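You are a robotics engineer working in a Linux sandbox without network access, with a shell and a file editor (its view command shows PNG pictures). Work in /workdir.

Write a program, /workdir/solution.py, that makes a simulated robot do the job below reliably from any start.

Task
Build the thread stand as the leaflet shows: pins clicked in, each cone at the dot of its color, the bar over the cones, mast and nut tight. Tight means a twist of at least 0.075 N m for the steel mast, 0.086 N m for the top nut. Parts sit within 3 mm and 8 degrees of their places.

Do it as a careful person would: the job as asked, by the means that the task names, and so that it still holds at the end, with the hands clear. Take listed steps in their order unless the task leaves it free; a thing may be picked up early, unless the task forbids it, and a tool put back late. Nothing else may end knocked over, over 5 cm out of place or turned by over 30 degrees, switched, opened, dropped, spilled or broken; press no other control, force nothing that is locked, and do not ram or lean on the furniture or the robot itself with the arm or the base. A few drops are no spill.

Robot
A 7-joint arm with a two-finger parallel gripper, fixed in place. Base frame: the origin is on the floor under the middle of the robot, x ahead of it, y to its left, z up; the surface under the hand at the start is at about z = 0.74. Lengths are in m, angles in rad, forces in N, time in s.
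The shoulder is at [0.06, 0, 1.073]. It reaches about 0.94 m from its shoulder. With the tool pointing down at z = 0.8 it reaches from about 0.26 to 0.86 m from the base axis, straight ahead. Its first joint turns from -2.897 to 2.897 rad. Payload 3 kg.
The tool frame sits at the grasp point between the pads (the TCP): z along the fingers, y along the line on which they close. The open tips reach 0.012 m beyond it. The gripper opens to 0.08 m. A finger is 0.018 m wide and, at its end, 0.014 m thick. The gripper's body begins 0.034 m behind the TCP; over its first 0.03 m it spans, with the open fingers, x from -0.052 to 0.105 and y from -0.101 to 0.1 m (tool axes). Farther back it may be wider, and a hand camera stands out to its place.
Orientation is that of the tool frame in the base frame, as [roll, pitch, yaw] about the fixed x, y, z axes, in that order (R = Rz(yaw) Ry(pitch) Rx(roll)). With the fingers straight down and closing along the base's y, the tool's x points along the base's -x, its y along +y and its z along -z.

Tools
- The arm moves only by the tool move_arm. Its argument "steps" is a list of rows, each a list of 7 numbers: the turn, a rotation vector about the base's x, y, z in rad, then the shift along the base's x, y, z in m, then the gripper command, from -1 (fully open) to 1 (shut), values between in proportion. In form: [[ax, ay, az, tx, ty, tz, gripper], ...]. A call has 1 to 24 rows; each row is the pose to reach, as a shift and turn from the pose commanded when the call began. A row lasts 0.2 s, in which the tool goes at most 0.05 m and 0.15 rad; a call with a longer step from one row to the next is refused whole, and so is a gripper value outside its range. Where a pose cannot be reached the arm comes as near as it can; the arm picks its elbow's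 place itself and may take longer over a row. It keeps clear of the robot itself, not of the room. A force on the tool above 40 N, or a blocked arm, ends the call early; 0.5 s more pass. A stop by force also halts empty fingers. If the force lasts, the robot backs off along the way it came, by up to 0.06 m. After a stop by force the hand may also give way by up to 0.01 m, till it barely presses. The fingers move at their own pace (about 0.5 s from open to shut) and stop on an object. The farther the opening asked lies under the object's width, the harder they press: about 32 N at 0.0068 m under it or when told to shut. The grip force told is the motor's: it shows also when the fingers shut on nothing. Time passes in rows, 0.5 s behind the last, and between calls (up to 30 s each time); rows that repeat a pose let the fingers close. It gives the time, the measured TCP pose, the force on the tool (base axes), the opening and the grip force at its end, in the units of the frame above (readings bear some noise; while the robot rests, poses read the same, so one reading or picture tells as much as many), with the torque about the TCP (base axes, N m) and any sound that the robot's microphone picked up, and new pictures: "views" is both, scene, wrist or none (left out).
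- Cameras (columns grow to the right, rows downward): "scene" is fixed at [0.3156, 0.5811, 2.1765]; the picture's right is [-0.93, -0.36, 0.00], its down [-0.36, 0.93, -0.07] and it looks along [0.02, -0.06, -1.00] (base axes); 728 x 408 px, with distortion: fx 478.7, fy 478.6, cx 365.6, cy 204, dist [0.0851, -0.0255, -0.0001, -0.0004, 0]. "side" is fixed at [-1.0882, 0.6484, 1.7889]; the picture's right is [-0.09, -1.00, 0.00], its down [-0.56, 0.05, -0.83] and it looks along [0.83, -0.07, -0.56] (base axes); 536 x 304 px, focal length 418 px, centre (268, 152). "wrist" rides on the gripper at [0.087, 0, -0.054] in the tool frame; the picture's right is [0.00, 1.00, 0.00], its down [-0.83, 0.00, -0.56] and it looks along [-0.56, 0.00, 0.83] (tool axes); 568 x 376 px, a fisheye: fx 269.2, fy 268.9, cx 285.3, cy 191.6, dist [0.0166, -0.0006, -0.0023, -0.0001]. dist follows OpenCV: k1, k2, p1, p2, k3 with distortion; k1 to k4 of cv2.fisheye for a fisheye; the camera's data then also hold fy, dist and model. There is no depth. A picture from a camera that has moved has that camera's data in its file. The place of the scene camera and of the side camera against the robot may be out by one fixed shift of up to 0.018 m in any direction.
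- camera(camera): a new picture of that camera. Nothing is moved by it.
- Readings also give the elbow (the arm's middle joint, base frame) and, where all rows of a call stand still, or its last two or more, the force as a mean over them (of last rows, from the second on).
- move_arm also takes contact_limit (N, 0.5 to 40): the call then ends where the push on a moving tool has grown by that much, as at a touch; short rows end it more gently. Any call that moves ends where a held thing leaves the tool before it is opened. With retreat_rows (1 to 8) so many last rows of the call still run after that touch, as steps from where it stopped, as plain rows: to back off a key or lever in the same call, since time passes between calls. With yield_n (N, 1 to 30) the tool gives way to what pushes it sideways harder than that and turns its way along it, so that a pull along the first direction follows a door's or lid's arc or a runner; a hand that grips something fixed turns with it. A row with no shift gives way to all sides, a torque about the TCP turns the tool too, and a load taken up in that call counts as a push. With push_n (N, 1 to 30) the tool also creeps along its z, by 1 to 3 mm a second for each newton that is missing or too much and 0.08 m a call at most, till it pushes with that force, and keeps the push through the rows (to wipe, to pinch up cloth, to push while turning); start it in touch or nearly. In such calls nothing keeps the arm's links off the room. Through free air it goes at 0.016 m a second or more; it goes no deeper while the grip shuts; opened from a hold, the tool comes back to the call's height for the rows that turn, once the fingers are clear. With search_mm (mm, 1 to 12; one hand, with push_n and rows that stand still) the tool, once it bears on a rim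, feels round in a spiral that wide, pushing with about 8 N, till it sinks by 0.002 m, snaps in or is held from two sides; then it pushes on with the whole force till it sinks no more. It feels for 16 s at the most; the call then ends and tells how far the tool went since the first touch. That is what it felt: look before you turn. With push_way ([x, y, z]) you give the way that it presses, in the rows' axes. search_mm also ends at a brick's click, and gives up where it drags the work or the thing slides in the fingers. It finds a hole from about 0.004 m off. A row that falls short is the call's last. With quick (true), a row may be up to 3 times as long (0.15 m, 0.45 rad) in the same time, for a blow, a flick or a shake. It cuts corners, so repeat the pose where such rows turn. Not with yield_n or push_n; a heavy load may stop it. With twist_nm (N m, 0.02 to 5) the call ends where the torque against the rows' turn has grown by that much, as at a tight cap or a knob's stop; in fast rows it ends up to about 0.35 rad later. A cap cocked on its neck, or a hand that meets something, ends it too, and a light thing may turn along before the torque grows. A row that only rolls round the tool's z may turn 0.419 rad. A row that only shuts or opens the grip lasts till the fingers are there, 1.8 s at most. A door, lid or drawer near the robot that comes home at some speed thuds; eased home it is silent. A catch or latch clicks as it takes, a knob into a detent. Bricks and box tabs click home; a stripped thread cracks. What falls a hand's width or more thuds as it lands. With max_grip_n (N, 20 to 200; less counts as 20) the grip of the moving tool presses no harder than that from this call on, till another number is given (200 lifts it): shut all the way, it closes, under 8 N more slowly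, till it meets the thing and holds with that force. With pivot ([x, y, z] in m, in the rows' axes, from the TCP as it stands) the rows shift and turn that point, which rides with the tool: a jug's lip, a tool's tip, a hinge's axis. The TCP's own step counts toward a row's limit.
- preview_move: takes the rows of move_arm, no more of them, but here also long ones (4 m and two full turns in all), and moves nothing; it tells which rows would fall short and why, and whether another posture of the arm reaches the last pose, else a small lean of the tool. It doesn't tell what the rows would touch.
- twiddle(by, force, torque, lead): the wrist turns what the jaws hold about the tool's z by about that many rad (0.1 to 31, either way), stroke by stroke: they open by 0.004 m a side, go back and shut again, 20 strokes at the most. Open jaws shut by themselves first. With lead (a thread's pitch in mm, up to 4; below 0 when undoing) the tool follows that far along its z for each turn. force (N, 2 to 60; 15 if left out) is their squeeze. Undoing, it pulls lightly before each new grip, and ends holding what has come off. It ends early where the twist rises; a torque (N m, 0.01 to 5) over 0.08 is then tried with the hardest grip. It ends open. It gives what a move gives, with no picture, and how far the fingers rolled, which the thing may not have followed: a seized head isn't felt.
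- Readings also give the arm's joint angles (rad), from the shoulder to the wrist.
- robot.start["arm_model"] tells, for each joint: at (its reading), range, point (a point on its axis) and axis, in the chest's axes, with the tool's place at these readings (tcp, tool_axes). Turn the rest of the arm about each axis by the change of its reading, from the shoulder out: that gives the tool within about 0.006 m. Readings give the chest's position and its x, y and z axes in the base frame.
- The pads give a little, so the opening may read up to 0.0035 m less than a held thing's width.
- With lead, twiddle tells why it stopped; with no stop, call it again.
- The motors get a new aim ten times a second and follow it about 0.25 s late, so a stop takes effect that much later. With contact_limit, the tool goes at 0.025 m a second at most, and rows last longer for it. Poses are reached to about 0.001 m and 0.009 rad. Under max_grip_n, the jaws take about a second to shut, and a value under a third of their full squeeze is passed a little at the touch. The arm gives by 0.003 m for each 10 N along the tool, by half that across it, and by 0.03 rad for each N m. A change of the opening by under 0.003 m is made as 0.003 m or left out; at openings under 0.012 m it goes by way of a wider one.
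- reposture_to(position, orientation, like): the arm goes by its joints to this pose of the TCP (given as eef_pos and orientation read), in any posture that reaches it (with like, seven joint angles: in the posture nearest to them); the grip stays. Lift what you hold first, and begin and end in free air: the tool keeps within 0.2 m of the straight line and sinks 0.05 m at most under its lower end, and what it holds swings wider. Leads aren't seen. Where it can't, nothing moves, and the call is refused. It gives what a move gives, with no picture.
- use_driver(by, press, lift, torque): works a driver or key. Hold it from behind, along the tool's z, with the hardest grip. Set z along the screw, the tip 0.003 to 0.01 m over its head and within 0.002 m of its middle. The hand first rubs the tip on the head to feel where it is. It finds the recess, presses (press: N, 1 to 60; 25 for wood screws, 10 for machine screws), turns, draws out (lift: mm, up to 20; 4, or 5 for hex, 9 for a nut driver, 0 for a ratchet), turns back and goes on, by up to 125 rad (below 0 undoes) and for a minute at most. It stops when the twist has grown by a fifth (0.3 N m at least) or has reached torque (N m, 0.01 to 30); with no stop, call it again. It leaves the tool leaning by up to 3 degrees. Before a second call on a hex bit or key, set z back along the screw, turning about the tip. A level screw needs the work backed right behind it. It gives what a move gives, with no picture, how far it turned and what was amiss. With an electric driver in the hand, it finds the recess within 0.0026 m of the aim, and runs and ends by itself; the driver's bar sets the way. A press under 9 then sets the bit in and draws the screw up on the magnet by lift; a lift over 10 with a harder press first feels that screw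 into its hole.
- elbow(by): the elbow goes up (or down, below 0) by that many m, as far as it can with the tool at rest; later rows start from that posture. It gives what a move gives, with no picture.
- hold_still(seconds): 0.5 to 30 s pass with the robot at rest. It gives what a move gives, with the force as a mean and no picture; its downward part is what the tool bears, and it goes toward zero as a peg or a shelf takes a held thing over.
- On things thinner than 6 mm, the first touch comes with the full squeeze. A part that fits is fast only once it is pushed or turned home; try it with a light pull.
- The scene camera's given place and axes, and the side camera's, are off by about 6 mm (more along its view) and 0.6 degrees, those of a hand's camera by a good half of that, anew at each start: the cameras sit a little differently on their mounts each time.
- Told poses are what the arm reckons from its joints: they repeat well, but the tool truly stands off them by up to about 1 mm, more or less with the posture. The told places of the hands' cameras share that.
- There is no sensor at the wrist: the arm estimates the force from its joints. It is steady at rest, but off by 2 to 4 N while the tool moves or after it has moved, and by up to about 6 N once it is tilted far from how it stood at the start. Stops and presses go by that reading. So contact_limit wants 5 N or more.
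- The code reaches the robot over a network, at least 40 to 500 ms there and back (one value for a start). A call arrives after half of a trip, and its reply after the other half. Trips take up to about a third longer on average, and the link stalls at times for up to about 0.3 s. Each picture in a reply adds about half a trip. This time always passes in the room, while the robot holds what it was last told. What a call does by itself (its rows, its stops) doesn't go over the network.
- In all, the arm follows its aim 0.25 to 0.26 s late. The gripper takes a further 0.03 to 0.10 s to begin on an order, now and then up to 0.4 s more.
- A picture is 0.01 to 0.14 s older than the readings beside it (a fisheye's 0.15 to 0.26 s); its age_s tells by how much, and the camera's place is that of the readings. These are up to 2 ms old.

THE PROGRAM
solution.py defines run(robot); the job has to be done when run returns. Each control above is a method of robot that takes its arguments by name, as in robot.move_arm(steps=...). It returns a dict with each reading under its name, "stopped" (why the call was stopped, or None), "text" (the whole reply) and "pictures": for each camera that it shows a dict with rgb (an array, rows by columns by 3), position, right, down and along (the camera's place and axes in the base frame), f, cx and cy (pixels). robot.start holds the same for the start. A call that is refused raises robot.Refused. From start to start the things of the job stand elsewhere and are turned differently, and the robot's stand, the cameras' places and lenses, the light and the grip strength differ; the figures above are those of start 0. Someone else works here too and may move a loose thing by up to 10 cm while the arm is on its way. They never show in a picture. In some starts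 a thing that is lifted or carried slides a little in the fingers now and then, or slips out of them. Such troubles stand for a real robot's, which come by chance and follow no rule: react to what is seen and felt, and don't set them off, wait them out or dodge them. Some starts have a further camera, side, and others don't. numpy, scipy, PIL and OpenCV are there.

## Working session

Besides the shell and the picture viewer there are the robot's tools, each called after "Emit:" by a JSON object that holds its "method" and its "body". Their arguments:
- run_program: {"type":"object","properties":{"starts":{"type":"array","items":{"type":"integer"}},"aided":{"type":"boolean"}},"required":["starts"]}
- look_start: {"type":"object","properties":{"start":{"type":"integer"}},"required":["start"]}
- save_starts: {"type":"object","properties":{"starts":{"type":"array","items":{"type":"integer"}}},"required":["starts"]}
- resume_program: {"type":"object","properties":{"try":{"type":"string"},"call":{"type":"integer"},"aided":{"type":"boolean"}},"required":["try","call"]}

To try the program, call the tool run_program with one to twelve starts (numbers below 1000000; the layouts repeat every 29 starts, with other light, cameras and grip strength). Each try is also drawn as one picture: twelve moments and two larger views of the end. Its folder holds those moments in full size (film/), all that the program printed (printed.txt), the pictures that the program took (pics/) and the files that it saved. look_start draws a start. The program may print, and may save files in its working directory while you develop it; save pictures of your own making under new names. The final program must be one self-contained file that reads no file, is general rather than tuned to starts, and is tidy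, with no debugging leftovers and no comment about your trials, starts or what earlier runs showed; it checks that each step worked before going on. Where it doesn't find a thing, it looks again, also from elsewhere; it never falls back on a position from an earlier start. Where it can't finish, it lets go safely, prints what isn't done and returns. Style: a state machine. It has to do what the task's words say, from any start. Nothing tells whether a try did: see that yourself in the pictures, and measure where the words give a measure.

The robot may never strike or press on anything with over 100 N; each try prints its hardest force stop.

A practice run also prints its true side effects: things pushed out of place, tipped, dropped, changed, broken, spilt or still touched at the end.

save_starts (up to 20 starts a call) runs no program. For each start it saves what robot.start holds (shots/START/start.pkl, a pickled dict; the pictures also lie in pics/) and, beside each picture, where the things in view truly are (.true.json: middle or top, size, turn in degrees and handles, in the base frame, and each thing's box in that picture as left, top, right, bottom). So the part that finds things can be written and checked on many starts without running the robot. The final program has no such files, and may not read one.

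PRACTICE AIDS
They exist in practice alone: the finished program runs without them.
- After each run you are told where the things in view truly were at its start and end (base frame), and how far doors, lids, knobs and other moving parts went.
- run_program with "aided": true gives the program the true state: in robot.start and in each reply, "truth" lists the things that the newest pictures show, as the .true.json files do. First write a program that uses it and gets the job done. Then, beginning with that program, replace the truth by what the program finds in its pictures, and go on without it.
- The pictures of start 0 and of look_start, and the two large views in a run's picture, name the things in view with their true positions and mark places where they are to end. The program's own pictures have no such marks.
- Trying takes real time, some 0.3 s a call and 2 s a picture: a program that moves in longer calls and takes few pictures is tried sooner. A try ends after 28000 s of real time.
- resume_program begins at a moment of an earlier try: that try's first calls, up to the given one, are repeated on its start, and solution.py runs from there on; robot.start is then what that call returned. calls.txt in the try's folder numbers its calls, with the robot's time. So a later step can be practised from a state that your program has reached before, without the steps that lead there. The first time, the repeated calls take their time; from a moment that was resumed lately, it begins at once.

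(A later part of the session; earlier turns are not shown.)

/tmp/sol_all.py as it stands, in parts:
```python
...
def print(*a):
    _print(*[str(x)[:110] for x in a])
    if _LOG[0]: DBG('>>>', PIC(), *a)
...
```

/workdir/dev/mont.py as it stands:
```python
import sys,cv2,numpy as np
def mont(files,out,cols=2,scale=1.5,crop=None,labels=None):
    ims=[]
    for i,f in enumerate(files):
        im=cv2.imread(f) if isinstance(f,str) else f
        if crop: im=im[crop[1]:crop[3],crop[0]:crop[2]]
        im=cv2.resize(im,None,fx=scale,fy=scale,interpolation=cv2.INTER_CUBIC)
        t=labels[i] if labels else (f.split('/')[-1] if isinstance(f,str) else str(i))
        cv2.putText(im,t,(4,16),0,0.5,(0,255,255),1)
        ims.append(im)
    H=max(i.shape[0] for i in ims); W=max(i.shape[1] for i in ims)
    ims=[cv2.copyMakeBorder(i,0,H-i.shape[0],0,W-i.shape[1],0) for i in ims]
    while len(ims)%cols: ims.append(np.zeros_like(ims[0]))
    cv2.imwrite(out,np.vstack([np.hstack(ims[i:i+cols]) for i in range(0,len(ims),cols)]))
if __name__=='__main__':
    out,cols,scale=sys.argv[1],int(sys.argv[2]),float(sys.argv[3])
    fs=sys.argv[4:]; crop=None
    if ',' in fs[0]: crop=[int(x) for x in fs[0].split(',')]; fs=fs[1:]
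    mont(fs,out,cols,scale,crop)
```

Emit:
{"method": "run_program", "body": {"starts": [410,411,412,413,414,415,416,417,418,419]}}

```text
start 410: the program ran to its end; ended at 2806 s after 874 calls; force stops 0; side effects: none; picture: runs/065_start410/film.png
truly, at the start (base frame, m): thread stand base middle [0.402, 0.423, 0.754], turned -44.0 degrees; felt pad middle [0.178, 0.559, 0.744], turned -154.0 degrees; cone holder middle [0.523, 0.609, 0.756], turned -133.0 degrees; yellow thread cone middle [0.67, 0.086, 0.796], turned -125.0 degrees; felt pad middle [-0.006, 0.644, 0.744], turned 152.0 degrees; cone holder middle [0.473, 0.507, 0.756], turned -93.0 degrees; green thread cone middle [0.592, 0.252, 0.796], turned -59.0 degrees; felt pad middle [0.061, 0.543, 0.744], turned 8.0 degrees; cone holder middle [0.296, 0.385, 0.756], turned -75.0 degrees; red thread cone middle [0.509, 0.201, 0.796], turned -65.0 degrees; felt pad middle [0.113, 0.683, 0.744], turned 96.0 degrees; cone holder middle [0.552, 0.461, 0.756], turned -71.0 degrees; blue thread cone middle [0.679, 0.411, 0.796], turned -9.0 degrees; thread guide bar middle [0.225, 0.349, 0.745], turned 128.0 degrees; spool pin middle [0.405, 0.649, 0.788], turned -51.0 degrees; spool pin middle [0.379, 0.682, 0.788], turned -51.0 degrees
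truly, at the end (base frame, m): thread stand base middle [0.402, 0.423, 0.754], turned -44.0 degrees; felt pad middle [0.492, 0.336, 0.758], turned 53.0 degrees; cone holder middle [0.441, 0.385, 0.778], turned 156.0 degrees; yellow thread cone middle [0.313, 0.511, 0.818], turned 122.0 degrees; felt pad middle [0.442, 0.385, 0.758], turned 27.0 degrees; cone holder middle [0.492, 0.336, 0.778], turned 143.0 degrees; green thread cone middle [0.363, 0.462, 0.818], turned -4.0 degrees; felt pad middle [0.362, 0.462, 0.758], turned 64.0 degrees; cone holder middle [0.362, 0.462, 0.778], turned 71.0 degrees; red thread cone middle [0.442, 0.384, 0.818], turned -119.0 degrees; felt pad middle [0.313, 0.511, 0.758], turned 80.0 degrees; cone holder middle [0.313, 0.511, 0.778], turned 45.0 degrees; blue thread cone middle [0.491, 0.336, 0.818], turned -73.0 degrees; thread guide bar middle [0.402, 0.423, 0.964], turned 138.0 degrees; spool pin middle [0.441, 0.385, 0.787], turned 133.0 degrees; spool pin middle [0.363, 0.462, 0.787], turned 74.0 degrees
carry: the pin slipped out of the fingers
carry: the cone slipped out of the fingers
set_down: the cone slipped out of the fingers
The stand is built.

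start 411: the program ran to its end; ended at 5000 s after 1393 calls; force stops 0; side effects: none; picture: runs/065_start411/film.png
truly, at the start (base frame, m): thread stand base middle [0.347, 0.488, 0.754], turned -45.0 degrees; felt pad middle [-0.058, 0.769, 0.744], turned 58.0 degrees; cone holder middle [0.386, 0.581, 0.756], turned 28.0 degrees; yellow thread cone middle [0.659, 0.161, 0.796], turned 62.0 degrees; felt pad middle [0.014, 0.561, 0.744], turned 149.0 degrees; cone holder middle [0.468, 0.512, 0.756], turned -118.0 degrees; green thread cone middle [0.552, 0.306, 0.796], turned 2.0 degrees; felt pad middle [0.282, 0.789, 0.744], turned 96.0 degrees; cone holder middle [0.381, 0.327, 0.756], turned 90.0 degrees; red thread cone middle [0.444, 0.232, 0.796], turned -180.0 degrees; felt pad middle [0.067, 0.673, 0.744], turned -12.0 degrees; cone holder middle [0.413, 0.641, 0.756], turned 119.0 degrees; blue thread cone middle [0.601, 0.428, 0.796], turned 11.0 degrees; thread guide bar middle [0.198, 0.438, 0.745], turned -35.0 degrees; spool pin middle [0.249, 0.689, 0.788], turned -40.0 degrees; spool pin middle [0.216, 0.716, 0.788], turned -40.0 degrees
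truly, at the end (base frame, m): thread stand base middle [0.346, 0.488, 0.754], turned -45.0 degrees; felt pad middle [0.386, 0.449, 0.758], turned 169.0 degrees; cone holder middle [0.308, 0.527, 0.778], turned -173.0 degrees; yellow thread cone middle [0.258, 0.576, 0.818], turned -140.0 degrees; felt pad middle [0.258, 0.576, 0.758], turned 124.0 degrees; cone holder middle [0.435, 0.399, 0.778], turned 26.0 degrees; green thread cone middle [0.308, 0.528, 0.818], turned -23.0 degrees; felt pad middle [0.308, 0.526, 0.758], turned 10.0 degrees; cone holder middle [0.385, 0.449, 0.778], turned 14.0 degrees; red thread cone middle [0.386, 0.449, 0.818], turned 111.0 degrees; felt pad middle [0.435, 0.4, 0.758], turned 14.0 degrees; cone holder middle [0.258, 0.576, 0.778], turned 54.0 degrees; blue thread cone middle [0.435, 0.399, 0.818], turned 46.0 degrees; thread guide bar middle [0.347, 0.489, 0.964], turned -49.0 degrees; spool pin middle [0.308, 0.527, 0.787], turned 75.0 degrees; spool pin middle [0.385, 0.449, 0.787], turned 13.0 degrees
inspect: the pad is no longer where it was
verify: a holder is no longer where it was
carry: the pad has slid in the fingers, and is put back to be taken anew
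carry: the holder slipped out of the fingers
carry: the holder slipped out of the fingers
inspect: a holder is no longer where it was
carry: the cone slipped out of the fingers
carry: the cone slipped out of the fingers
pick: the fingers did not get round the cone
pick: the fingers did not get round the cone
pick: the fingers did not get round the cone
pick: the fingers did not get round the cone
pick: the fingers did not get round the cone
pick: the fingers did not get round the cone
The stand is built.

start 412: the program ran to its end; ended at 2363 s after 714 calls; force stops 0; side effects: none; picture: runs/065_start412/film.png
truly, at the start (base frame, m): thread stand base middle [0.532, 0.375, 0.754], turned -46.0 degrees; felt pad middle [0.171, 0.595, 0.744], turned -99.0 degrees; cone holder middle [0.47, 0.649, 0.756], turned 150.0 degrees; yellow thread cone middle [0.78, 0.089, 0.796], turned -134.0 degrees; felt pad middle [0.259, 0.811, 0.744], turned -50.0 degrees; cone holder middle [0.566, 0.555, 0.756], turned -64.0 degrees; green thread cone middle [0.741, 0.213, 0.796], turned 39.0 degrees; felt pad middle [0.344, 0.5, 0.744], turned -14.0 degrees; cone holder middle [0.725, 0.387, 0.756], turned -54.0 degrees; red thread cone middle [0.632, 0.104, 0.796], turned -30.0 degrees; felt pad middle [0.293, 0.578, 0.744], turned 42.0 degrees; cone holder middle [0.428, 0.307, 0.756], turned -135.0 degrees; blue thread cone middle [0.79, 0.278, 0.796], turned -146.0 degrees; thread guide bar middle [0.306, 0.332, 0.745], turned -55.0 degrees; spool pin middle [0.413, 0.574, 0.788], turned -52.0 degrees; spool pin middle [0.387, 0.607, 0.788], turned -52.0 degrees
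truly, at the end (base frame, m): thread stand base middle [0.532, 0.375, 0.754], turned -46.0 degrees; felt pad middle [0.494, 0.414, 0.758], turned -38.0 degrees; cone holder middle [0.445, 0.464, 0.778], turned 174.0 degrees; yellow thread cone middle [0.445, 0.465, 0.818], turned -100.0 degrees; felt pad middle [0.445, 0.464, 0.758], turned 141.0 degrees; cone holder middle [0.57, 0.336, 0.778], turned -40.0 degrees; green thread cone middle [0.494, 0.415, 0.818], turned 33.0 degrees; felt pad middle [0.619, 0.285, 0.758], turned 129.0 degrees; cone holder middle [0.62, 0.285, 0.778], turned -19.0 degrees; red thread cone middle [0.57, 0.335, 0.818], turned 110.0 degrees; felt pad middle [0.57, 0.336, 0.758], turned 128.0 degrees; cone holder middle [0.493, 0.414, 0.778], turned 9.0 degrees; blue thread cone middle [0.62, 0.285, 0.818], turned -112.0 degrees; thread guide bar middle [0.531, 0.374, 0.964], turned -45.0 degrees; spool pin middle [0.619, 0.285, 0.787], turned -129.0 degrees; spool pin middle [0.445, 0.464, 0.787], turned -86.0 degrees
inspect: the pad is no longer where it was
carry: the cone slipped out of the fingers
The stand is built.

start 413: the program ran to its end; ended at 1977 s after 630 calls; force stops 1, the hardest at 40 N; side effects: none; picture: runs/065_start413/film.png
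truly, at the start (base frame, m): thread stand base middle [0.573, 0.222, 0.754], turned -137.0 degrees; felt pad middle [0.348, 0.366, 0.744], turned -100.0 degrees; cone holder middle [0.582, 0.364, 0.756], turned -105.0 degrees; yellow thread cone middle [0.891, -0.089, 0.796], turned 42.0 degrees; felt pad middle [0.336, 0.707, 0.744], turned -75.0 degrees; cone holder middle [0.771, -0.081, 0.756], turned 25.0 degrees; green thread cone middle [0.667, -0.026, 0.796], turned 122.0 degrees; felt pad middle [0.185, 0.479, 0.744], turned -4.0 degrees; cone holder middle [0.625, -0.113, 0.756], turned 56.0 degrees; red thread cone middle [0.565, 0.033, 0.796], turned -63.0 degrees; felt pad middle [0.328, 0.481, 0.744], turned 66.0 degrees; cone holder middle [0.489, 0.311, 0.756], turned 157.0 degrees; blue thread cone middle [0.726, 0.183, 0.796], turned -60.0 degrees; thread guide bar middle [0.391, 0.103, 0.745], turned -39.0 degrees; spool pin middle [0.514, 0.49, 0.788], turned -30.0 degrees; spool pin middle [0.478, 0.511, 0.788], turned -30.0 degrees
truly, at the end (base frame, m): thread stand base middle [0.572, 0.222, 0.754], turned -137.0 degrees; felt pad middle [0.663, 0.308, 0.758], turned -112.0 degrees; cone holder middle [0.482, 0.136, 0.778], turned -51.0 degrees; yellow thread cone middle [0.663, 0.307, 0.818], turned -54.0 degrees; felt pad middle [0.482, 0.136, 0.758], turned 47.0 degrees; cone holder middle [0.533, 0.184, 0.778], turned -63.0 degrees; green thread cone middle [0.612, 0.26, 0.818], turned -125.0 degrees; felt pad middle [0.533, 0.184, 0.758], turned 160.0 degrees; cone holder middle [0.612, 0.26, 0.778], turned -161.0 degrees; red thread cone middle [0.533, 0.184, 0.818], turned 170.0 degrees; felt pad middle [0.613, 0.26, 0.758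], turned -31.0 degrees; cone holder middle [0.663, 0.308, 0.778], turned 80.0 degrees; blue thread cone middle [0.481, 0.136, 0.818], turned 24.0 degrees; thread guide bar middle [0.572, 0.222, 0.964], turned 46.0 degrees; spool pin middle [0.481, 0.136, 0.787], turned -98.0 degrees; spool pin middle [0.663, 0.308, 0.787], turned -107.0 degrees
inspect: the pad is no longer where it was
The stand is built.

start 414: the program ran to its end; ended at 2013 s after 614 calls; force stops 0; side effects: none; picture: runs/065_start414/film.png
truly, at the start (base frame, m): thread stand base middle [0.601, 0.396, 0.754], turned 131.0 degrees; felt pad middle [0.211, 0.404, 0.744], turned 121.0 degrees; cone holder middle [0.289, 0.374, 0.756], turned -20.0 degrees; yellow thread cone middle [0.717, 0.067, 0.796], turned 174.0 degrees; felt pad middle [0.29, 0.479, 0.744], turned -116.0 degrees; cone holder middle [0.474, 0.27, 0.756], turned -28.0 degrees; green thread cone middle [0.632, 0.197, 0.796], turned 106.0 degrees; felt pad middle [0.505, 0.678, 0.744], turned -178.0 degrees; cone holder middle [0.502, 0.34, 0.756], turned -163.0 degrees; red thread cone middle [0.555, 0.063, 0.796], turned -56.0 degrees; felt pad middle [0.394, 0.701, 0.744], turned -142.0 degrees; cone holder middle [0.388, 0.371, 0.756], turned 158.0 degrees; blue thread cone middle [0.771, 0.19, 0.796], turned 22.0 degrees; thread guide bar middle [0.392, 0.187, 0.745], turned -44.0 degrees; spool pin middle [0.414, 0.531, 0.788], turned -43.0 degrees; spool pin middle [0.384, 0.56, 0.788], turned -43.0 degrees
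truly, at the end (base frame, m): thread stand base middle [0.601, 0.396, 0.754], turned 131.0 degrees; felt pad middle [0.684, 0.302, 0.758], turned -87.0 degrees; cone holder middle [0.638, 0.356, 0.778], turned -159.0 degrees; yellow thread cone middle [0.684, 0.303, 0.818], turned 135.0 degrees; felt pad middle [0.518, 0.49, 0.758], turned -84.0 degrees; cone holder middle [0.684, 0.302, 0.778], turned -36.0 degrees; green thread cone middle [0.638, 0.356, 0.818], turned 57.0 degrees; felt pad middle [0.637, 0.355, 0.758], turned -126.0 degrees; cone holder middle [0.518, 0.49, 0.778], turned -102.0 degrees; red thread cone middle [0.565, 0.438, 0.818], turned -23.0 degrees; felt pad middle [0.565, 0.437, 0.758], turned 169.0 degrees; cone holder middle [0.564, 0.437, 0.778], turned -121.0 degrees; blue thread cone middle [0.518, 0.491, 0.818], turned 34.0 degrees; thread guide bar middle [0.601, 0.397, 0.964], turned 136.0 degrees; spool pin middle [0.637, 0.355, 0.787], turned -90.0 degrees; spool pin middle [0.518, 0.49, 0.787], turned -43.0 degrees
inspect: a holder is no longer where it was
The stand is built.

start 415: the program ran to its end; ended at 1904 s after 605 calls; force stops 0; side effects: none; picture: runs/065_start415/film.png
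truly, at the start (base frame, m): thread stand base middle [0.539, 0.34, 0.754], turned -49.0 degrees; felt pad middle [0.287, 0.288, 0.744], turned 82.0 degrees; cone holder middle [0.228, 0.54, 0.756], turned 94.0 degrees; yellow thread cone middle [0.757, 0.047, 0.796], turned -174.0 degrees; felt pad middle [0.161, 0.603, 0.744], turned -80.0 degrees; cone holder middle [0.671, 0.38, 0.756], turned -69.0 degrees; green thread cone middle [0.561, 0.09, 0.796], turned -47.0 degrees; felt pad middle [0.333, 0.459, 0.744], turned -38.0 degrees; cone holder middle [0.293, 0.404, 0.756], turned -58.0 degrees; red thread cone middle [0.632, 0.046, 0.796], turned -48.0 degrees; felt pad middle [0.231, 0.734, 0.744], turned -155.0 degrees; cone holder middle [0.744, 0.194, 0.756], turned -109.0 degrees; blue thread cone middle [0.753, 0.326, 0.796], turned 105.0 degrees; thread guide bar middle [0.46, 0.272, 0.745], turned -47.0 degrees; spool pin middle [0.421, 0.527, 0.788], turned -45.0 degrees; spool pin middle [0.391, 0.556, 0.788], turned -45.0 degrees
truly, at the end (base frame, m): thread stand base middle [0.539, 0.34, 0.754], turned -49.0 degrees; felt pad middle [0.621, 0.246, 0.758], turned -77.0 degrees; cone holder middle [0.456, 0.434, 0.778], turned 139.0 degrees; yellow thread cone middle [0.456, 0.434, 0.818], turned -92.0 degrees; felt pad middle [0.456, 0.434, 0.758], turned -140.0 degrees; cone holder middle [0.576, 0.298, 0.778], turned -168.0 degrees; green thread cone middle [0.503, 0.381, 0.818], turned -75.0 degrees; felt pad middle [0.503, 0.381, 0.758], turned 104.0 degrees; cone holder middle [0.622, 0.247, 0.778], turned 173.0 degrees; red thread cone middle [0.575, 0.298, 0.818], turned -166.0 degrees; felt pad middle [0.575, 0.299, 0.758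], turned -74.0 degrees; cone holder middle [0.502, 0.381, 0.778], turned 114.0 degrees; blue thread cone middle [0.622, 0.247, 0.818], turned 47.0 degrees; thread guide bar middle [0.538, 0.34, 0.964], turned -50.0 degrees; steel mast middle [0.539, 0.34, 0.866], turned -73.0 degrees; top nut middle [0.539, 0.34, 0.978], turned 171.0 degrees
inspect: the holder is no longer where it was
The stand is built.

start 416: the program ran to its end; ended at 1973 s after 617 calls; force stops 0; side effects: none; picture: runs/065_start416/film.png
truly, at the start (base frame, m): thread stand base middle [0.523, 0.452, 0.754], turned -45.0 degrees; felt pad middle [0.25, 0.461, 0.744], turned 140.0 degrees; cone holder middle [0.281, 0.609, 0.756], turned -51.0 degrees; yellow thread cone middle [0.751, 0.21, 0.796], turned -22.0 degrees; felt pad middle [0.393, 0.417, 0.744], turned -148.0 degrees; cone holder middle [0.709, 0.464, 0.756], turned 0.0 degrees; green thread cone middle [0.655, 0.274, 0.796], turned -101.0 degrees; felt pad middle [0.185, 0.628, 0.744], turned 57.0 degrees; cone holder middle [0.517, 0.318, 0.756], turned -137.0 degrees; red thread cone middle [0.602, 0.143, 0.796], turned -16.0 degrees; felt pad middle [0.448, 0.729, 0.744], turned 121.0 degrees; cone holder middle [0.556, 0.214, 0.756], turned 1.0 degrees; blue thread cone middle [0.759, 0.386, 0.796], turned -158.0 degrees; thread guide bar middle [0.386, 0.333, 0.745], turned -42.0 degrees; spool pin middle [0.412, 0.639, 0.788], turned -45.0 degrees; spool pin middle [0.382, 0.669, 0.788], turned -45.0 degrees
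truly, at the end (base frame, m): thread stand base middle [0.523, 0.452, 0.754], turned -45.0 degrees; felt pad middle [0.484, 0.491, 0.758], turned -155.0 degrees; cone holder middle [0.611, 0.364, 0.778], turned -69.0 degrees; yellow thread cone middle [0.435, 0.541, 0.818], turned -7.0 degrees; felt pad middle [0.562, 0.413, 0.758], turned 147.0 degrees; cone holder middle [0.484, 0.491, 0.778], turned 109.0 degrees; green thread cone middle [0.484, 0.491, 0.818], turned -107.0 degrees; felt pad middle [0.611, 0.364, 0.758], turned 112.0 degrees; cone holder middle [0.435, 0.541, 0.778], turned -73.0 degrees; red thread cone middle [0.561, 0.414, 0.818], turned -131.0 degrees; felt pad middle [0.435, 0.541, 0.758], turned -29.0 degrees; cone holder middle [0.561, 0.414, 0.778], turned -64.0 degrees; blue thread cone middle [0.611, 0.364, 0.818], turned -113.0 degrees; thread guide bar middle [0.523, 0.453, 0.964], turned -42.0 degrees; spool pin middle [0.484, 0.491, 0.787], turned 69.0 degrees; spool pin middle [0.562, 0.413, 0.787], turned -87.0 degrees
inspect: the holder is no longer where it was
The stand is built.

start 417: the program ran to its end; ended at 6413 s after 1641 calls; force stops 0; side effects: none; picture: runs/065_start417/film.png
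truly, at the start (base frame, m): thread stand base middle [0.558, 0.408, 0.754], turned -47.0 degrees; felt pad middle [0.195, 0.49, 0.744], turned -52.0 degrees; cone holder middle [0.548, 0.696, 0.756], turned -13.0 degrees; yellow thread cone middle [0.79, 0.116, 0.796], turned 69.0 degrees; felt pad middle [0.207, 0.658, 0.744], turned -27.0 degrees; cone holder middle [0.329, 0.444, 0.756], turned 136.0 degrees; green thread cone middle [0.71, 0.242, 0.796], turned -46.0 degrees; felt pad middle [0.466, 0.776, 0.744], turned 102.0 degrees; cone holder middle [0.595, 0.229, 0.756], turned -121.0 degrees; red thread cone middle [0.655, 0.145, 0.796], turned -84.0 degrees; felt pad middle [0.324, 0.559, 0.744], turned -50.0 degrees; cone holder middle [0.532, 0.58, 0.756], turned -103.0 degrees; blue thread cone middle [0.792, 0.283, 0.796], turned -94.0 degrees; thread guide bar middle [0.442, 0.305, 0.745], turned -44.0 degrees; spool pin middle [0.418, 0.604, 0.788], turned -42.0 degrees; spool pin middle [0.387, 0.632, 0.788], turned -42.0 degrees
truly, at the end (base frame, m): thread stand base middle [0.558, 0.408, 0.754], turned -47.0 degrees; felt pad middle [0.52, 0.448, 0.758], turned 10.0 degrees; cone holder middle [0.643, 0.317, 0.778], turned 99.0 degrees; yellow thread cone middle [0.473, 0.498, 0.818], turned 88.0 degrees; felt pad middle [0.643, 0.316, 0.758], turned -80.0 degrees; cone holder middle [0.521, 0.448, 0.778], turned -160.0 degrees; green thread cone middle [0.52, 0.449, 0.818], turned -33.0 degrees; felt pad middle [0.473, 0.499, 0.758], turned -15.0 degrees; cone holder middle [0.472, 0.5, 0.778], turned -27.0 degrees; red thread cone middle [0.597, 0.369, 0.818], turned 179.0 degrees; felt pad middle [0.595, 0.368, 0.758], turned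 -7.0 degrees; cone holder middle [0.595, 0.368, 0.778], turned -50.0 degrees; blue thread cone middle [0.643, 0.319, 0.818], turned 3.0 degrees; thread guide bar middle [0.557, 0.408, 0.964], turned 133.0 degrees; spool pin middle [0.472, 0.499, 0.787], turned -86.0 degrees; spool pin middle [0.595, 0.368, 0.787], turned -170.0 degrees
inspect: a holder is no longer where it was
pick: the cone slipped out of the fingers
carry: the nut slipped out of the fingers
seek: no free way for the arm
Not done: 1 x nut

start 418: the program ran to its end; ended at 2464 s after 792 calls; force stops 0; side effects: none; picture: runs/065_start418/film.png
truly, at the start (base frame, m): thread stand base middle [0.412, 0.396, 0.754], turned -37.0 degrees; felt pad middle [0.137, 0.468, 0.744], turned 64.0 degrees; cone holder middle [0.509, 0.471, 0.756], turned -90.0 degrees; yellow thread cone middle [0.758, 0.077, 0.796], turned -159.0 degrees; felt pad middle [0.041, 0.707, 0.744], turned -172.0 degrees; cone holder middle [0.612, 0.383, 0.756], turned 3.0 degrees; green thread cone middle [0.585, 0.254, 0.796], turned 6.0 degrees; felt pad middle [0.074, 0.586, 0.744], turned -53.0 degrees; cone holder middle [0.299, 0.597, 0.756], turned 111.0 degrees; red thread cone middle [0.523, 0.187, 0.796], turned -123.0 degrees; felt pad middle [0.208, 0.547, 0.744], turned -133.0 degrees; cone holder middle [0.458, 0.564, 0.756], turned -15.0 degrees; blue thread cone middle [0.743, 0.355, 0.796], turned -117.0 degrees; thread guide bar middle [0.282, 0.308, 0.745], turned -52.0 degrees; spool pin middle [0.409, 0.625, 0.788], turned -50.0 degrees; spool pin middle [0.382, 0.657, 0.788], turned -50.0 degrees
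truly, at the end (base frame, m): thread stand base middle [0.412, 0.396, 0.754], turned -37.0 degrees; felt pad middle [0.512, 0.321, 0.758], turned -146.0 degrees; cone holder middle [0.511, 0.322, 0.778], turned -167.0 degrees; yellow thread cone middle [0.311, 0.471, 0.818], turned -86.0 degrees; felt pad middle [0.456, 0.363, 0.758], turned 178.0 degrees; cone holder middle [0.311, 0.471, 0.778], turned 65.0 degrees; green thread cone middle [0.367, 0.429, 0.818], turned 69.0 degrees; felt pad middle [0.312, 0.471, 0.758], turned -62.0 degrees; cone holder middle [0.455, 0.364, 0.778], turned 154.0 degrees; red thread cone middle [0.457, 0.364, 0.818], turned -170.0 degrees; felt pad middle [0.367, 0.429, 0.758], turned -95.0 degrees; cone holder middle [0.368, 0.429, 0.778], turned -2.0 degrees; blue thread cone middle [0.512, 0.321, 0.818], turned -54.0 degrees; thread guide bar middle [0.412, 0.396, 0.964], turned 140.0 degrees; steel mast middle [0.412, 0.396, 0.866], turned -67.0 degrees; top nut middle [0.412, 0.396, 0.978], turned -51.0 degrees
carry: the pad slipped out of the fingers
pick: the pad slipped out of the fingers
pick: the pad slipped out of the fingers
The stand is built.

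start 419: the program ran to its end; ended at 1897 s after 660 calls; force stops 0; side effects: none; picture: runs/065_start419/film.png
truly, at the start (base frame, m): thread stand base middle [0.576, 0.402, 0.754], turned -44.0 degrees; felt pad middle [0.319, 0.477, 0.744], turned 67.0 degrees; cone holder middle [0.667, 0.463, 0.756], turned -33.0 degrees; yellow thread cone middle [0.78, 0.138, 0.796], turned -43.0 degrees; felt pad middle [0.231, 0.555, 0.744], turned 19.0 degrees; cone holder middle [0.783, 0.346, 0.756], turned 143.0 degrees; green thread cone middle [0.701, 0.186, 0.796], turned -57.0 degrees; felt pad middle [0.183, 0.632, 0.744], turned -148.0 degrees; cone holder middle [0.624, 0.102, 0.756], turned -38.0 degrees; red thread cone middle [0.578, 0.144, 0.796], turned -43.0 degrees; felt pad middle [0.51, 0.75, 0.744], turned 75.0 degrees; cone holder middle [0.337, 0.357, 0.756], turned -131.0 degrees; blue thread cone middle [0.754, 0.257, 0.796], turned -36.0 degrees; thread guide bar middle [0.484, 0.315, 0.745], turned -53.0 degrees; spool pin middle [0.392, 0.628, 0.788], turned -46.0 degrees; spool pin middle [0.363, 0.659, 0.788], turned -46.0 degrees
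truly, at the end (base frame, m): thread stand base middle [0.576, 0.402, 0.754], turned -44.0 degrees; felt pad middle [0.537, 0.44, 0.758], turned 154.0 degrees; cone holder middle [0.616, 0.363, 0.778], turned -43.0 degrees; yellow thread cone middle [0.487, 0.489, 0.818], turned -38.0 degrees; felt pad middle [0.666, 0.315, 0.758], turned -139.0 degrees; cone holder middle [0.666, 0.314, 0.778], turned 104.0 degrees; green thread cone middle [0.538, 0.441, 0.818], turned -72.0 degrees; felt pad middle [0.616, 0.364, 0.758], turned 131.0 degrees; red thread cone middle [0.616, 0.364, 0.818], turned -87.0 degrees; felt pad middle [0.487, 0.489, 0.758], turned 77.0 degrees; cone holder middle [0.537, 0.44, 0.778], turned -16.0 degrees; blue thread cone middle [0.667, 0.314, 0.818], turned -71.0 degrees; thread guide bar middle [0.576, 0.401, 0.964], turned -44.0 degrees; spool pin middle [0.616, 0.363, 0.787], turned -88.0 degrees; spool pin middle [0.666, 0.314, 0.787], turned -128.0 degrees; spool pin middle [0.487, 0.489, 0.787], turned -90.0 degrees
pick: the jaws did not get hold of the pad
The stand is built.
```

```bash
cd /workdir && cat /tmp/last.py && python3 /tmp/last.py 065; for s in 410 411 412 413 414 415 416 417 418 419; do echo == $s; ls runs/065_start$s; done | head -30; tail -30 runs/065_start417/calls.txt
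```

```text
import sys,glob; sys.path.insert(0,'/workdir/dev')
from data import *
R=sorted(glob.glob('/workdir/runs/%s_*'%sys.argv[1]))
mont([wrist_files(r.split('/')[-1])[-1] for r in R],'/workdir/v/b.png',4,0.75,None,labels=[r[-3:] for r in R])
== 410
calls.txt
film
film.png
pics
printed.txt
solution.py
== 411
calls.txt
film
film.png
pics
printed.txt
solution.py
== 412
calls.txt
film
film.png
pics
printed.txt
solution.py
== 413
calls.txt
film
film.png
pics
printed.txt
solution.py
== 414
calls.txt
1612 6295.4 s move_arm
1613 6296.6 s move_arm
1614 6301.6 s move_arm
1615 6302.4 s move_arm
1616 6307.5 s move_arm
1617 6308.5 s move_arm
1618 6313.1 s move_arm
1619 6326.7 s move_arm
1620 6327.5 s move_arm
1621 6331.6 s reposture_to
1622 6336.6 s move_arm
1623 6337.8 s move_arm
1624 6341.6 s move_arm
1625 6345.3 s move_arm
1626 6349.8 s move_arm
1627 6371.5 s move_arm
1628 6376.3 s move_arm
1629 6377.7 s move_arm
1630 6378.7 s elbow
1631 6383.6 s move_arm
1632 6384.4 s move_arm
1633 6385.7 s move_arm
1634 6386.8 s move_arm
1635 6389.8 s move_arm
1636 6390.8 s move_arm
1637 6393.8 s move_arm
1638 6395.2 s move_arm
1639 6408.2 s move_arm
1640 6409.0 s move_arm
1641 6413.3 s move_arm
```

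View /workdir/runs/065_start417/film.png

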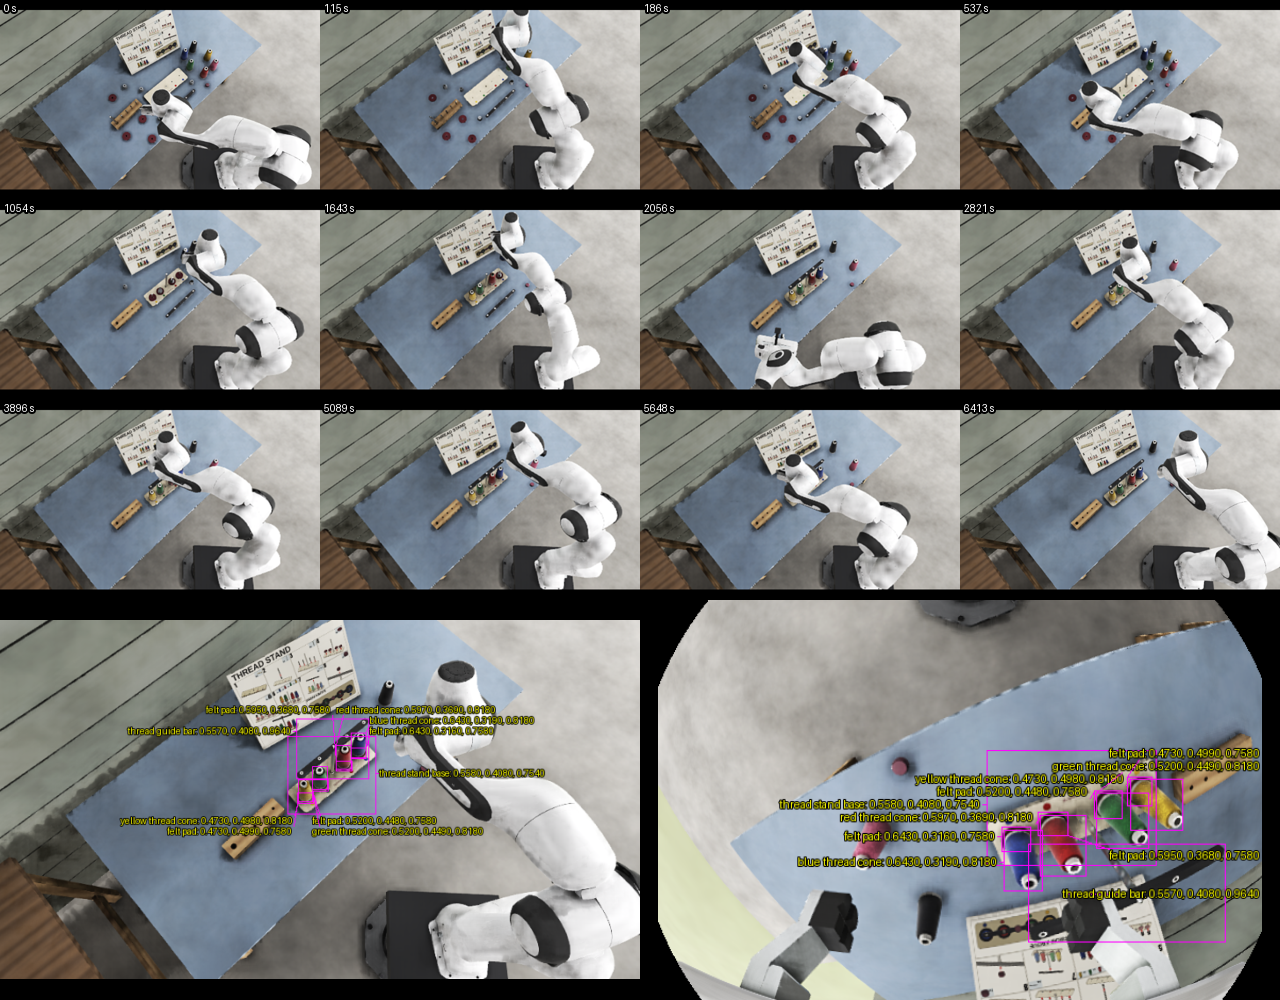

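View /workdir/v/b.png

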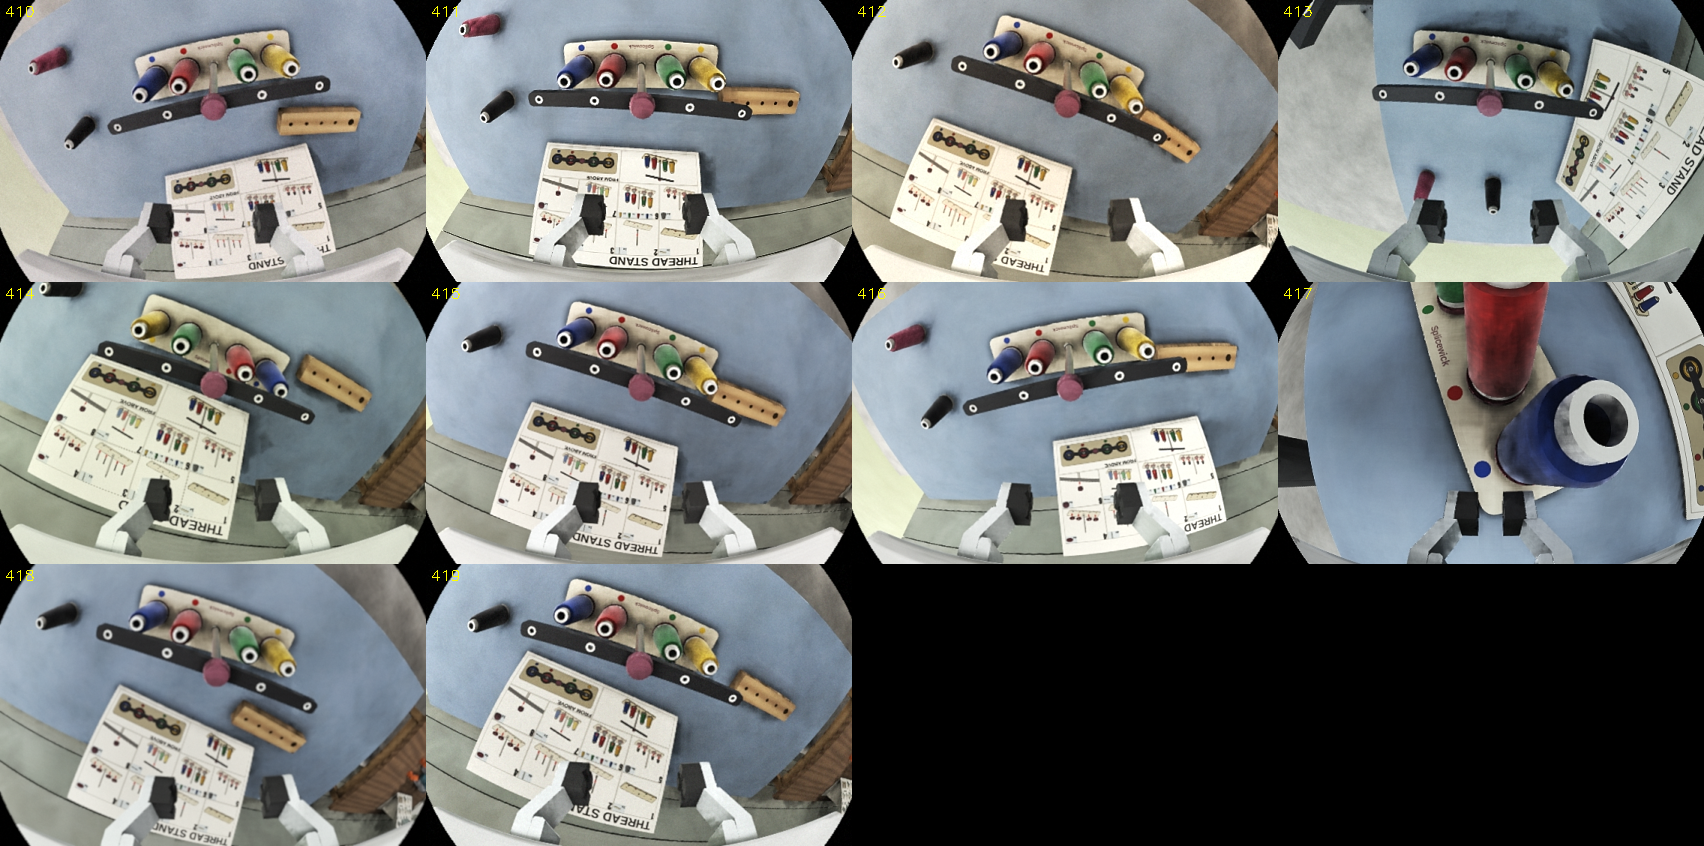

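```bash
cd /workdir && cat dev/pv.py; ls runs/065_start417/pics | grep -c png; ls runs/065_start417/pics | grep png | awk 'NR%20==0' | tr '\n' ' '; ls runs/065_start417/pics | grep -v wrist | grep png | tr '\n' ' '; awk '$2>1750 && $2<2100' runs/065_start417/calls.txt | awk 'NR%5==0' | tr '\n' ';'; ls runs/065_start417/film
```

```text
# usage: pv.py run cols scale [crop] idx...   (idx = n-th wrist picture)
import sys,glob; sys.path.insert(0,'/workdir/dev')
from mont import mont
r=glob.glob(f'/workdir/runs/{sys.argv[1]}*')[0]; F=sorted(glob.glob(r+'/pics/*_wrist.png'),key=lambda f:int(f.split('/')[-1].split('_')[0]))
a=sys.argv[4:]; crop=None
if ',' in a[0]: crop=[int(x) for x in a[0].split(',')]; a=a[1:]
mont([F[int(i)] for i in a],'/workdir/v/a.png',int(sys.argv[2]),float(sys.argv[3]),crop,labels=a)
822
027_wrist.png 063_wrist.png 1016_wrist.png 1054_wrist.png 1084_wrist.png 1126_wrist.png 1149_wrist.png 1195_wrist.png 1216_wrist.png 1249_wrist.png 1286_wrist.png 1312_wrist.png 1358_wrist.png 1380_wrist.png 1422_wrist.png 1444_wrist.png 1473_wrist.png 149_wrist.png 1529_wrist.png 1572_wrist.png 1594_wrist.png 1630_wrist.png 1664_wrist.png 1695_wrist.png 229_wrist.png 310_wrist.png 398_wrist.png 488_wrist.png 543_wrist.png 575_wrist.png 651_wrist.png 678_wrist.png 726_wrist.png 756_wrist.png 801_wrist.png 823_wrist.png 872_wrist.png 895_wrist.png 927_wrist.png 969_wrist.png 994_wrist.png 000_scene.png 000_side.png 584 1755.2 s move_arm;589 1764.8 s move_arm;594 1777.6 s move_arm;599 1792.0 s move_arm;604 1807.1 s move_arm;609 1821.8 s move_arm;614 1841.3 s move_arm;619 1881.3 s move_arm;624 1895.1 s move_arm;629 1942.3 s move_arm;634 1972.8 s move_arm;639 2004.8 s move_arm;644 2020.3 s move_arm;649 2057.1 s move_arm;654 2067.0 s move_arm;659 2082.2 s move_arm;00_0s.png
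01_115s.png
02_186s.png
03_537s.png
04_1054s.png
05_1643s.png
06_2056s.png
07_2821s.png
08_3896s.png
09_5089s.png
10_5648s.png
11_6413s.png
```

```bash
cd /workdir && python3 - <<'E'
import glob,json
F=sorted(glob.glob('runs/065_start417/pics/*_wrist.png'),key=lambda f:int(f.split('/')[-1].split('_')[0]))
for i,f in enumerate(F[120:200],120):
    j=json.load(open(f[:-4]+'.json'))
    print(i,f.split('/')[-1],[round(x,3) for x in j['position']],end=' | ')
E
cat src/d_seek.py; cat dev/rebuild.py; cat /tmp/c400.py
```

```text
120 436_wrist.png [0.698, 0.235, 1.127] | 121 439_wrist.png [0.696, 0.209, 0.989] | 122 440_wrist.png [0.685, 0.179, 0.953] | 123 446_wrist.png [0.685, 0.179, 0.908] | 124 449_wrist.png [0.51, 0.381, 1.028] | 125 461_wrist.png [0.441, 0.376, 1.105] | 126 462_wrist.png [0.655, 0.141, 1.126] | 127 465_wrist.png [0.661, 0.109, 0.989] | 128 466_wrist.png [0.665, 0.079, 0.953] | 129 472_wrist.png [0.665, 0.079, 0.908] | 130 475_wrist.png [0.529, 0.365, 1.027] | 131 487_wrist.png [0.516, 0.296, 1.105] | 132 488_wrist.png [0.762, 0.045, 1.105] | 133 490_wrist.png [0.765, 0.052, 0.967] | 134 491_wrist.png [0.759, 0.036, 0.932] | 135 498_wrist.png [0.759, 0.036, 0.887] | 136 502_wrist.png [0.475, 0.413, 1.006] | 137 514_wrist.png [0.462, 0.373, 1.105] | 138 515_wrist.png [0.681, 0.284, 1.093] | 139 517_wrist.png [0.71, 0.284, 0.956] | 140 518_wrist.png [0.701, 0.285, 0.919] | 141 524_wrist.png [0.7, 0.285, 0.874] | 142 533_wrist.png [-0.008, 0.378, 1.186] | 143 534_wrist.png [0.118, 0.379, 1.186] | 144 535_wrist.png [0.237, 0.34, 1.186] | 145 536_wrist.png [0.338, 0.265, 1.187] | 146 537_wrist.png [0.409, 0.159, 1.186] | 147 538_wrist.png [0.442, 0.038, 1.186] | 148 539_wrist.png [0.703, -0.043, 1.175] | 149 540_wrist.png [0.694, 0.117, 1.175] | 150 541_wrist.png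 [0.646, 0.268, 1.175] | 151 542_wrist.png [0.562, 0.404, 1.174] | 152 543_wrist.png [0.449, 0.515, 1.175] | 153 544_wrist.png [0.311, 0.594, 1.175] | 154 545_wrist.png [0.158, 0.637, 1.174] | 155 546_wrist.png [-0.002, 0.642, 1.174] | 156 547_wrist.png [-0.157, 0.607, 1.174] | 157 549_wrist.png [0.479, 0.479, 1.094] | 158 550_wrist.png [0.477, 0.346, 1.095] | 159 551_wrist.png [0.617, 0.327, 1.094] | 160 552_wrist.png [0.61, 0.336, 1.121] | 161 553_wrist.png [0.646, 0.464, 1.094] | 162 557_wrist.png [0.45, 0.445, 1.027] | 163 558_wrist.png [0.458, 0.4, 1.067] | 164 560_wrist.png [0.507, 0.393, 0.948] | 165 562_wrist.png [0.526, 0.438, 1.007] | 166 565_wrist.png [0.582, 0.366, 0.923] | 167 568_wrist.png [0.579, 0.319, 0.902] | 168 570_wrist.png [0.623, 0.3, 1.023] | 169 571_wrist.png [0.654, 0.339, 1.063] | 170 573_wrist.png [0.515, 0.489, 1.067] | 171 574_wrist.png [0.52, 0.443, 0.927] | 172 575_wrist.png [0.569, 0.432, 1.027] | 173 576_wrist.png [0.593, 0.476, 1.007] | 174 578_wrist.png [0.679, 0.29, 1.092] | 175 580_wrist.png [0.727, 0.29, 0.955] | 176 582_wrist.png [0.698, 0.29, 0.919] | 177 588_wrist.png [0.698, 0.289, 0.873] | 178 591_wrist.png [0.662, 0.226, 0.992] | 179 603_wrist.png [0.666, 0.212, 1.105] | 180 605_wrist.png [0.438, 0.309, 1.126] | 181 607_wrist.png [0.394, 0.353, 0.852] | 182 613_wrist.png [0.394, 0.353, 0.83] | 183 616_wrist.png [0.603, 0.358, 1.099] | 184 629_wrist.png [0.5, 0.348, 1.175] | 185 630_wrist.png [0.509, 0.08, 1.111] | 186 632_wrist.png [0.527, 0.089, 0.879] | 187 633_wrist.png [0.509, 0.08, 0.843] | 188 639_wrist.png [0.508, 0.08, 0.817] | 189 648_wrist.png [-0.008, 0.378, 1.187] | 190 649_wrist.png [0.118, 0.379, 1.187] | 191 650_wrist.png [0.238, 0.34, 1.187] | 192 651_wrist.png [0.339, 0.263, 1.187] | 193 652_wrist.png [0.409,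 0.159, 1.186] | 194 653_wrist.png [0.442, 0.037, 1.187] | 195 654_wrist.png [0.703, -0.043, 1.174] | 196 655_wrist.png [0.694, 0.116, 1.175] | 197 656_wrist.png [0.646, 0.267, 1.175] | 198 657_wrist.png [0.563, 0.403, 1.175] | 199 658_wrist.png [0.449, 0.514, 1.175] | 
# ---------------------------------------------------------------- parts that have fallen

def tinted(part, colours):
    """From 0 to 1: how much the colours are those of the part."""
    light, warmth, redness = np.moveaxis(colours, -1, 0)
    if part.kind == "cone":
        return ramp(np.linalg.norm((colours - part.colour) * [0.3, 1, 1], axis=-1), 0.6, 0.4)
    if part.kind in DISCS:
        return ramp(redness, 0.25, 0.45) * ramp(warmth - redness, 0.35, 0.2)
    return (ramp(light, -1.1, -0.8) * ramp(warmth, 0.05, 0.12) * ramp(warmth, 0.6, 0.45)
            * ramp(np.abs(redness - 0.1), 0.2, 0.12))


def outline(kind, centres, axes, camera):
    """Points round a part's outline as the camera would see it, and the way outward at each.

    First come pairs along the sides, then two pairs where the sides would run on, then the two ends.
    """
    length = HEIGHT[kind]
    heights = np.linspace(0.002, length - 0.002, 2 if kind in DISCS else 5 + int(min(length, 0.11) / 0.012))
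    radii = np.interp(np.r_[heights, 0.12 * length, 0.88 * length], *PROFILE[kind])
    across = unit(np.cross(axes, centres - camera))
    points, normals = [], []
    for (height, radius), side in itertools.product(zip([*heights, -0.015, length + 0.015], radii), (-1, 1)):
        points.append(centres + (height - length / 2) * axes + side * radius * across)
        normals.append(side * across)
    for end, radius in ((-1, PROFILE[kind][1][0]), (1, PROFILE[kind][1][-1])):
        hub = centres + end * length / 2 * axes
        ray = unit(hub - camera)
        along = (axes * ray).sum(-1, keepdims=True)
        for cosine, sine in heading(np.array([0.5, 1.05, np.pi / 2, np.pi - 1.05, np.pi - 0.5])):
            spoke = cosine * across - end * np.sign(along) * sine * np.cross(across, axes)
            # From nearly straight above, a disc's near rim hides the far one.
            hidden = (kind in DISCS) & (end * along > 0) & (((camera - hub) * spoke).sum(-1, keepdims=True) < radius)
            points.append(hub + radius * spoke - hidden * end * length * axes)
            normals.append(unit(np.abs(along) * cosine * across + end * sine * unit(axes - along * ray)))
    return np.array(points), np.array(normals)


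def outline_evidence(view, part, centres, axes, blur):
    """How well the view shows the part in each of the poses, from 0 to 1; NaN where it is out of sight."""
    points, normals = outline(part.kind, centres, axes, view.position)
    reach = np.maximum(blur, 0.005 * np.linalg.norm(points - view.position, axis=-1, keepdims=True))
    inner, outer, beyond = view.sample(points + np.multiply.outer([-1, 1, 3], reach * normals))
    step, slope = (np.tanh(np.linalg.norm((outer - other) * [1, 2, 1], axis=-1) / 0.4) for other in (inner, beyond))
    edge = step - 0.6 * slope
    shown, edge = np.isfinite(edge).mean(0), np.nan_to_num(edge)
    match = np.r_[edge[:-14], edge[-10:]].mean(0) / np.maximum(shown, 0.8)
    if part.kind in DISCS:
        core = centres + 0.65 * (points[-10:] - centres)
    else:
        core = centres + np.multiply.outer(np.linspace(-0.3, 0.3, 5) * HEIGHT[part.kind], axes)
        match -= 0.5 * np.maximum(edge[-14:-10], 0).mean(0)
    tint = (np.nan_to_num(tinted(part, view.sample(core)), nan=0.5) * view.is_new(core)).mean(0)
    return np.where(shown > 0.6, tint * match, np.nan)


def pose_evidence(views, part, centres, axes, blur):
    """The mean evidence in the better half of the views that have the part in sight, or in the best four."""
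    evidence = np.array([outline_evidence(view, part, centres, axes, blur) for view in views])
    shown = np.isfinite(evidence).sum(0)
    count = np.maximum((shown + 1) // 2, np.clip(shown, 3, 4))
    best_first = -np.sort(-np.nan_to_num(evidence), 0)
    return (best_first * (np.arange(len(views))[:, None] < count)).sum(0) / count


def underside(kind, rise):
    """How far a part reaches below its middle, when its axis has this upward share."""
    heights, radii = np.array(PROFILE[kind])
    return (np.multiply.outer(rise, HEIGHT[kind] / 2 - heights)
            + np.multiply.outer(np.sqrt(np.maximum(1 - rise ** 2, 0)), radii)).max(-1)


def resting_poses(kind, places, yaws, random):
    """For each yaw, a pose (middle, axis) in which a part could have come to rest at one of the places."""
    count = len(yaws)
    leans = [np.full(count, LYING[kind]), random.normal(LYING[kind], 0.25, count),
             random.uniform(0, np.pi, count), np.zeros(count)]
    leans = np.choose(random.choice(4, count, p=[0.45, 0.25, 0.2, 0.1]), leans)
    axes = lift(np.sin(leans)[:, None] * heading(yaws), np.cos(leans))
    return random.choice(places, count) + np.outer(underside(kind, axes[:, 2]), UP), axes


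BREEDING = (    # for each round: the blur of the edges, how many poses are kept, and how far their offspring spread
    (0.0025, 150, 0.004), (0.0025, 100, 0.003), (0.002, 60, 0.002), (0.0015, 40, 0.002), (0.001, 30, 0.001),
    (0.0, 20, 0.001), (0.0, 20, 0.0005), (0.0, 20, 0.0003), (0.0, 20, 0.0),
)


def fit_outline(views, part, centres, axes, allowed, random, softness):
    """Breeds the poses that match the views best. Gives pairs (evidence, part), one for each place, the best first."""
    kind = part.kind
    for blur, kept, spread in BREEDING:
        free = allowed(centres, axes)
        if not free.any():
            return []
        centres, axes = centres[free], axes[free]
        batches = [slice(first, first + 5000) for first in range(0, len(centres), 5000)]
        evidence = np.concatenate([pose_evidence(views, part, centres[batch], axes[batch], softness * blur)
                                   for batch in batches])
        chosen = []
        for index in np.argsort(-evidence)[:2000]:
            near = np.linalg.norm(centres[chosen] - centres[index], axis=1) < 0.02
            rivals = np.sum(near & (axes[chosen] @ axes[index] > 0))
            if len(chosen) < kept and rivals < (kept // 10 if spread else 1):
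                chosen.append(index)
        if not spread:
            break
        brood = (len(chosen), 3000 // kept)
        noise = random.normal(size=(2, *brood, 3)) * random.uniform(0, spread, (*brood, 1))
        noise[:, :, 0] = 0.0
        centres, axes = centres[chosen, None], axes[chosen, None]
        centres = (centres + noise[0] + noise[0, ..., :1] * axes * HEIGHT[kind] / 0.04).reshape(-1, 3)
        axes = unit(axes + noise[1] / max(HEIGHT[kind] / 2, RADIUS[kind]))
        axes[:, 1::10] *= -1
        axes = axes.reshape(-1, 3)
    return [(evidence[index], part.posed(centres[index], np.arctan2(y, x), np.arccos(z)))
            for index, (x, y, z) in zip(chosen, axes[chosen])]


def upside_down(views, part):
    """Whether a part whose outline is the same at both ends has been fitted the wrong way round."""
    def hole(height, outward):
        face, across = part.on_axis(height), lift(heading(part.yaw + np.pi / 2), 0.0)
        samples = [view.sample(face + np.outer([0.0, 0.009, -0.009], across)) for view in views
                   if unit(view.position - face) @ outward > 0.25]
        contrasts = [np.linalg.norm(colours[0] - colours[1:].mean(0)) - 0.45 for colours in samples]
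        return np.nan_to_num(contrasts).sum()

    if part.kind == "nut":
        return hole(HEIGHT["nut"], part.axis) > hole(0.0, -part.axis)
    return part.kind == "pad" and part.lean > np.pi / 2
# rebuilds a Builder from the pictures of a clean run (no checkpoints): explore is replayed with a fake arm
import sys; sys.path.insert(0,'/workdir/dev')
from data import *
def rebuild(S,run):
    r=glob.glob(f'/workdir/runs/{run}*')[0]; st=int(r.split('start')[-1]); F=wrist_files(run)
    class R: Refused=ZeroDivisionError
    rb=R(); rb.start=pickle.load(open(f'/workdir/shots/{st}/start.pkl' if glob.glob(f'/workdir/shots/{st}') else f'/workdir/shots/{st%29}/start.pkl','rb')); rb.start['pictures']['wrist']=pic(F[0])
    b=S.Builder(rb); at=[0]
    def look_from(pose):
        at[0]+=1; p=pic(F[at[0]]); p['_n']=at[0]
        return S.View(p,b.scene.mount,b.scene.table,0.08)
    b.look_from=look_from; b.arm.line=lambda *a,**k:None
    b.explore(); b.root=r
    return b,at
def save(S,b,call,state,p):
    b.__dict__.pop('look_from',None); b.arm.__dict__.pop('line',None); b.arm.robot=None
    pickle.dump((call,state,S._dump(b),p),open(b.root+'/states.pkl','ab'))
import sys,time; sys.path.insert(0,'/workdir/dev')
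from rebuild import *
S=load_src()
b,at=rebuild(S,'059_start400')
b.scene.fitted=[('mast',0.0)]+[('pin',x) for x in S.STATIONS]+[('pad',x) for x in S.STATIONS[:3]]
at[0]=104; print(b.survey()); print(b.seek()); print(at)
b.setbacks=2
try: print(b.choose())
except S.Setback as e: print(e)
save(S,b,378,'CHOOSE',131)
```

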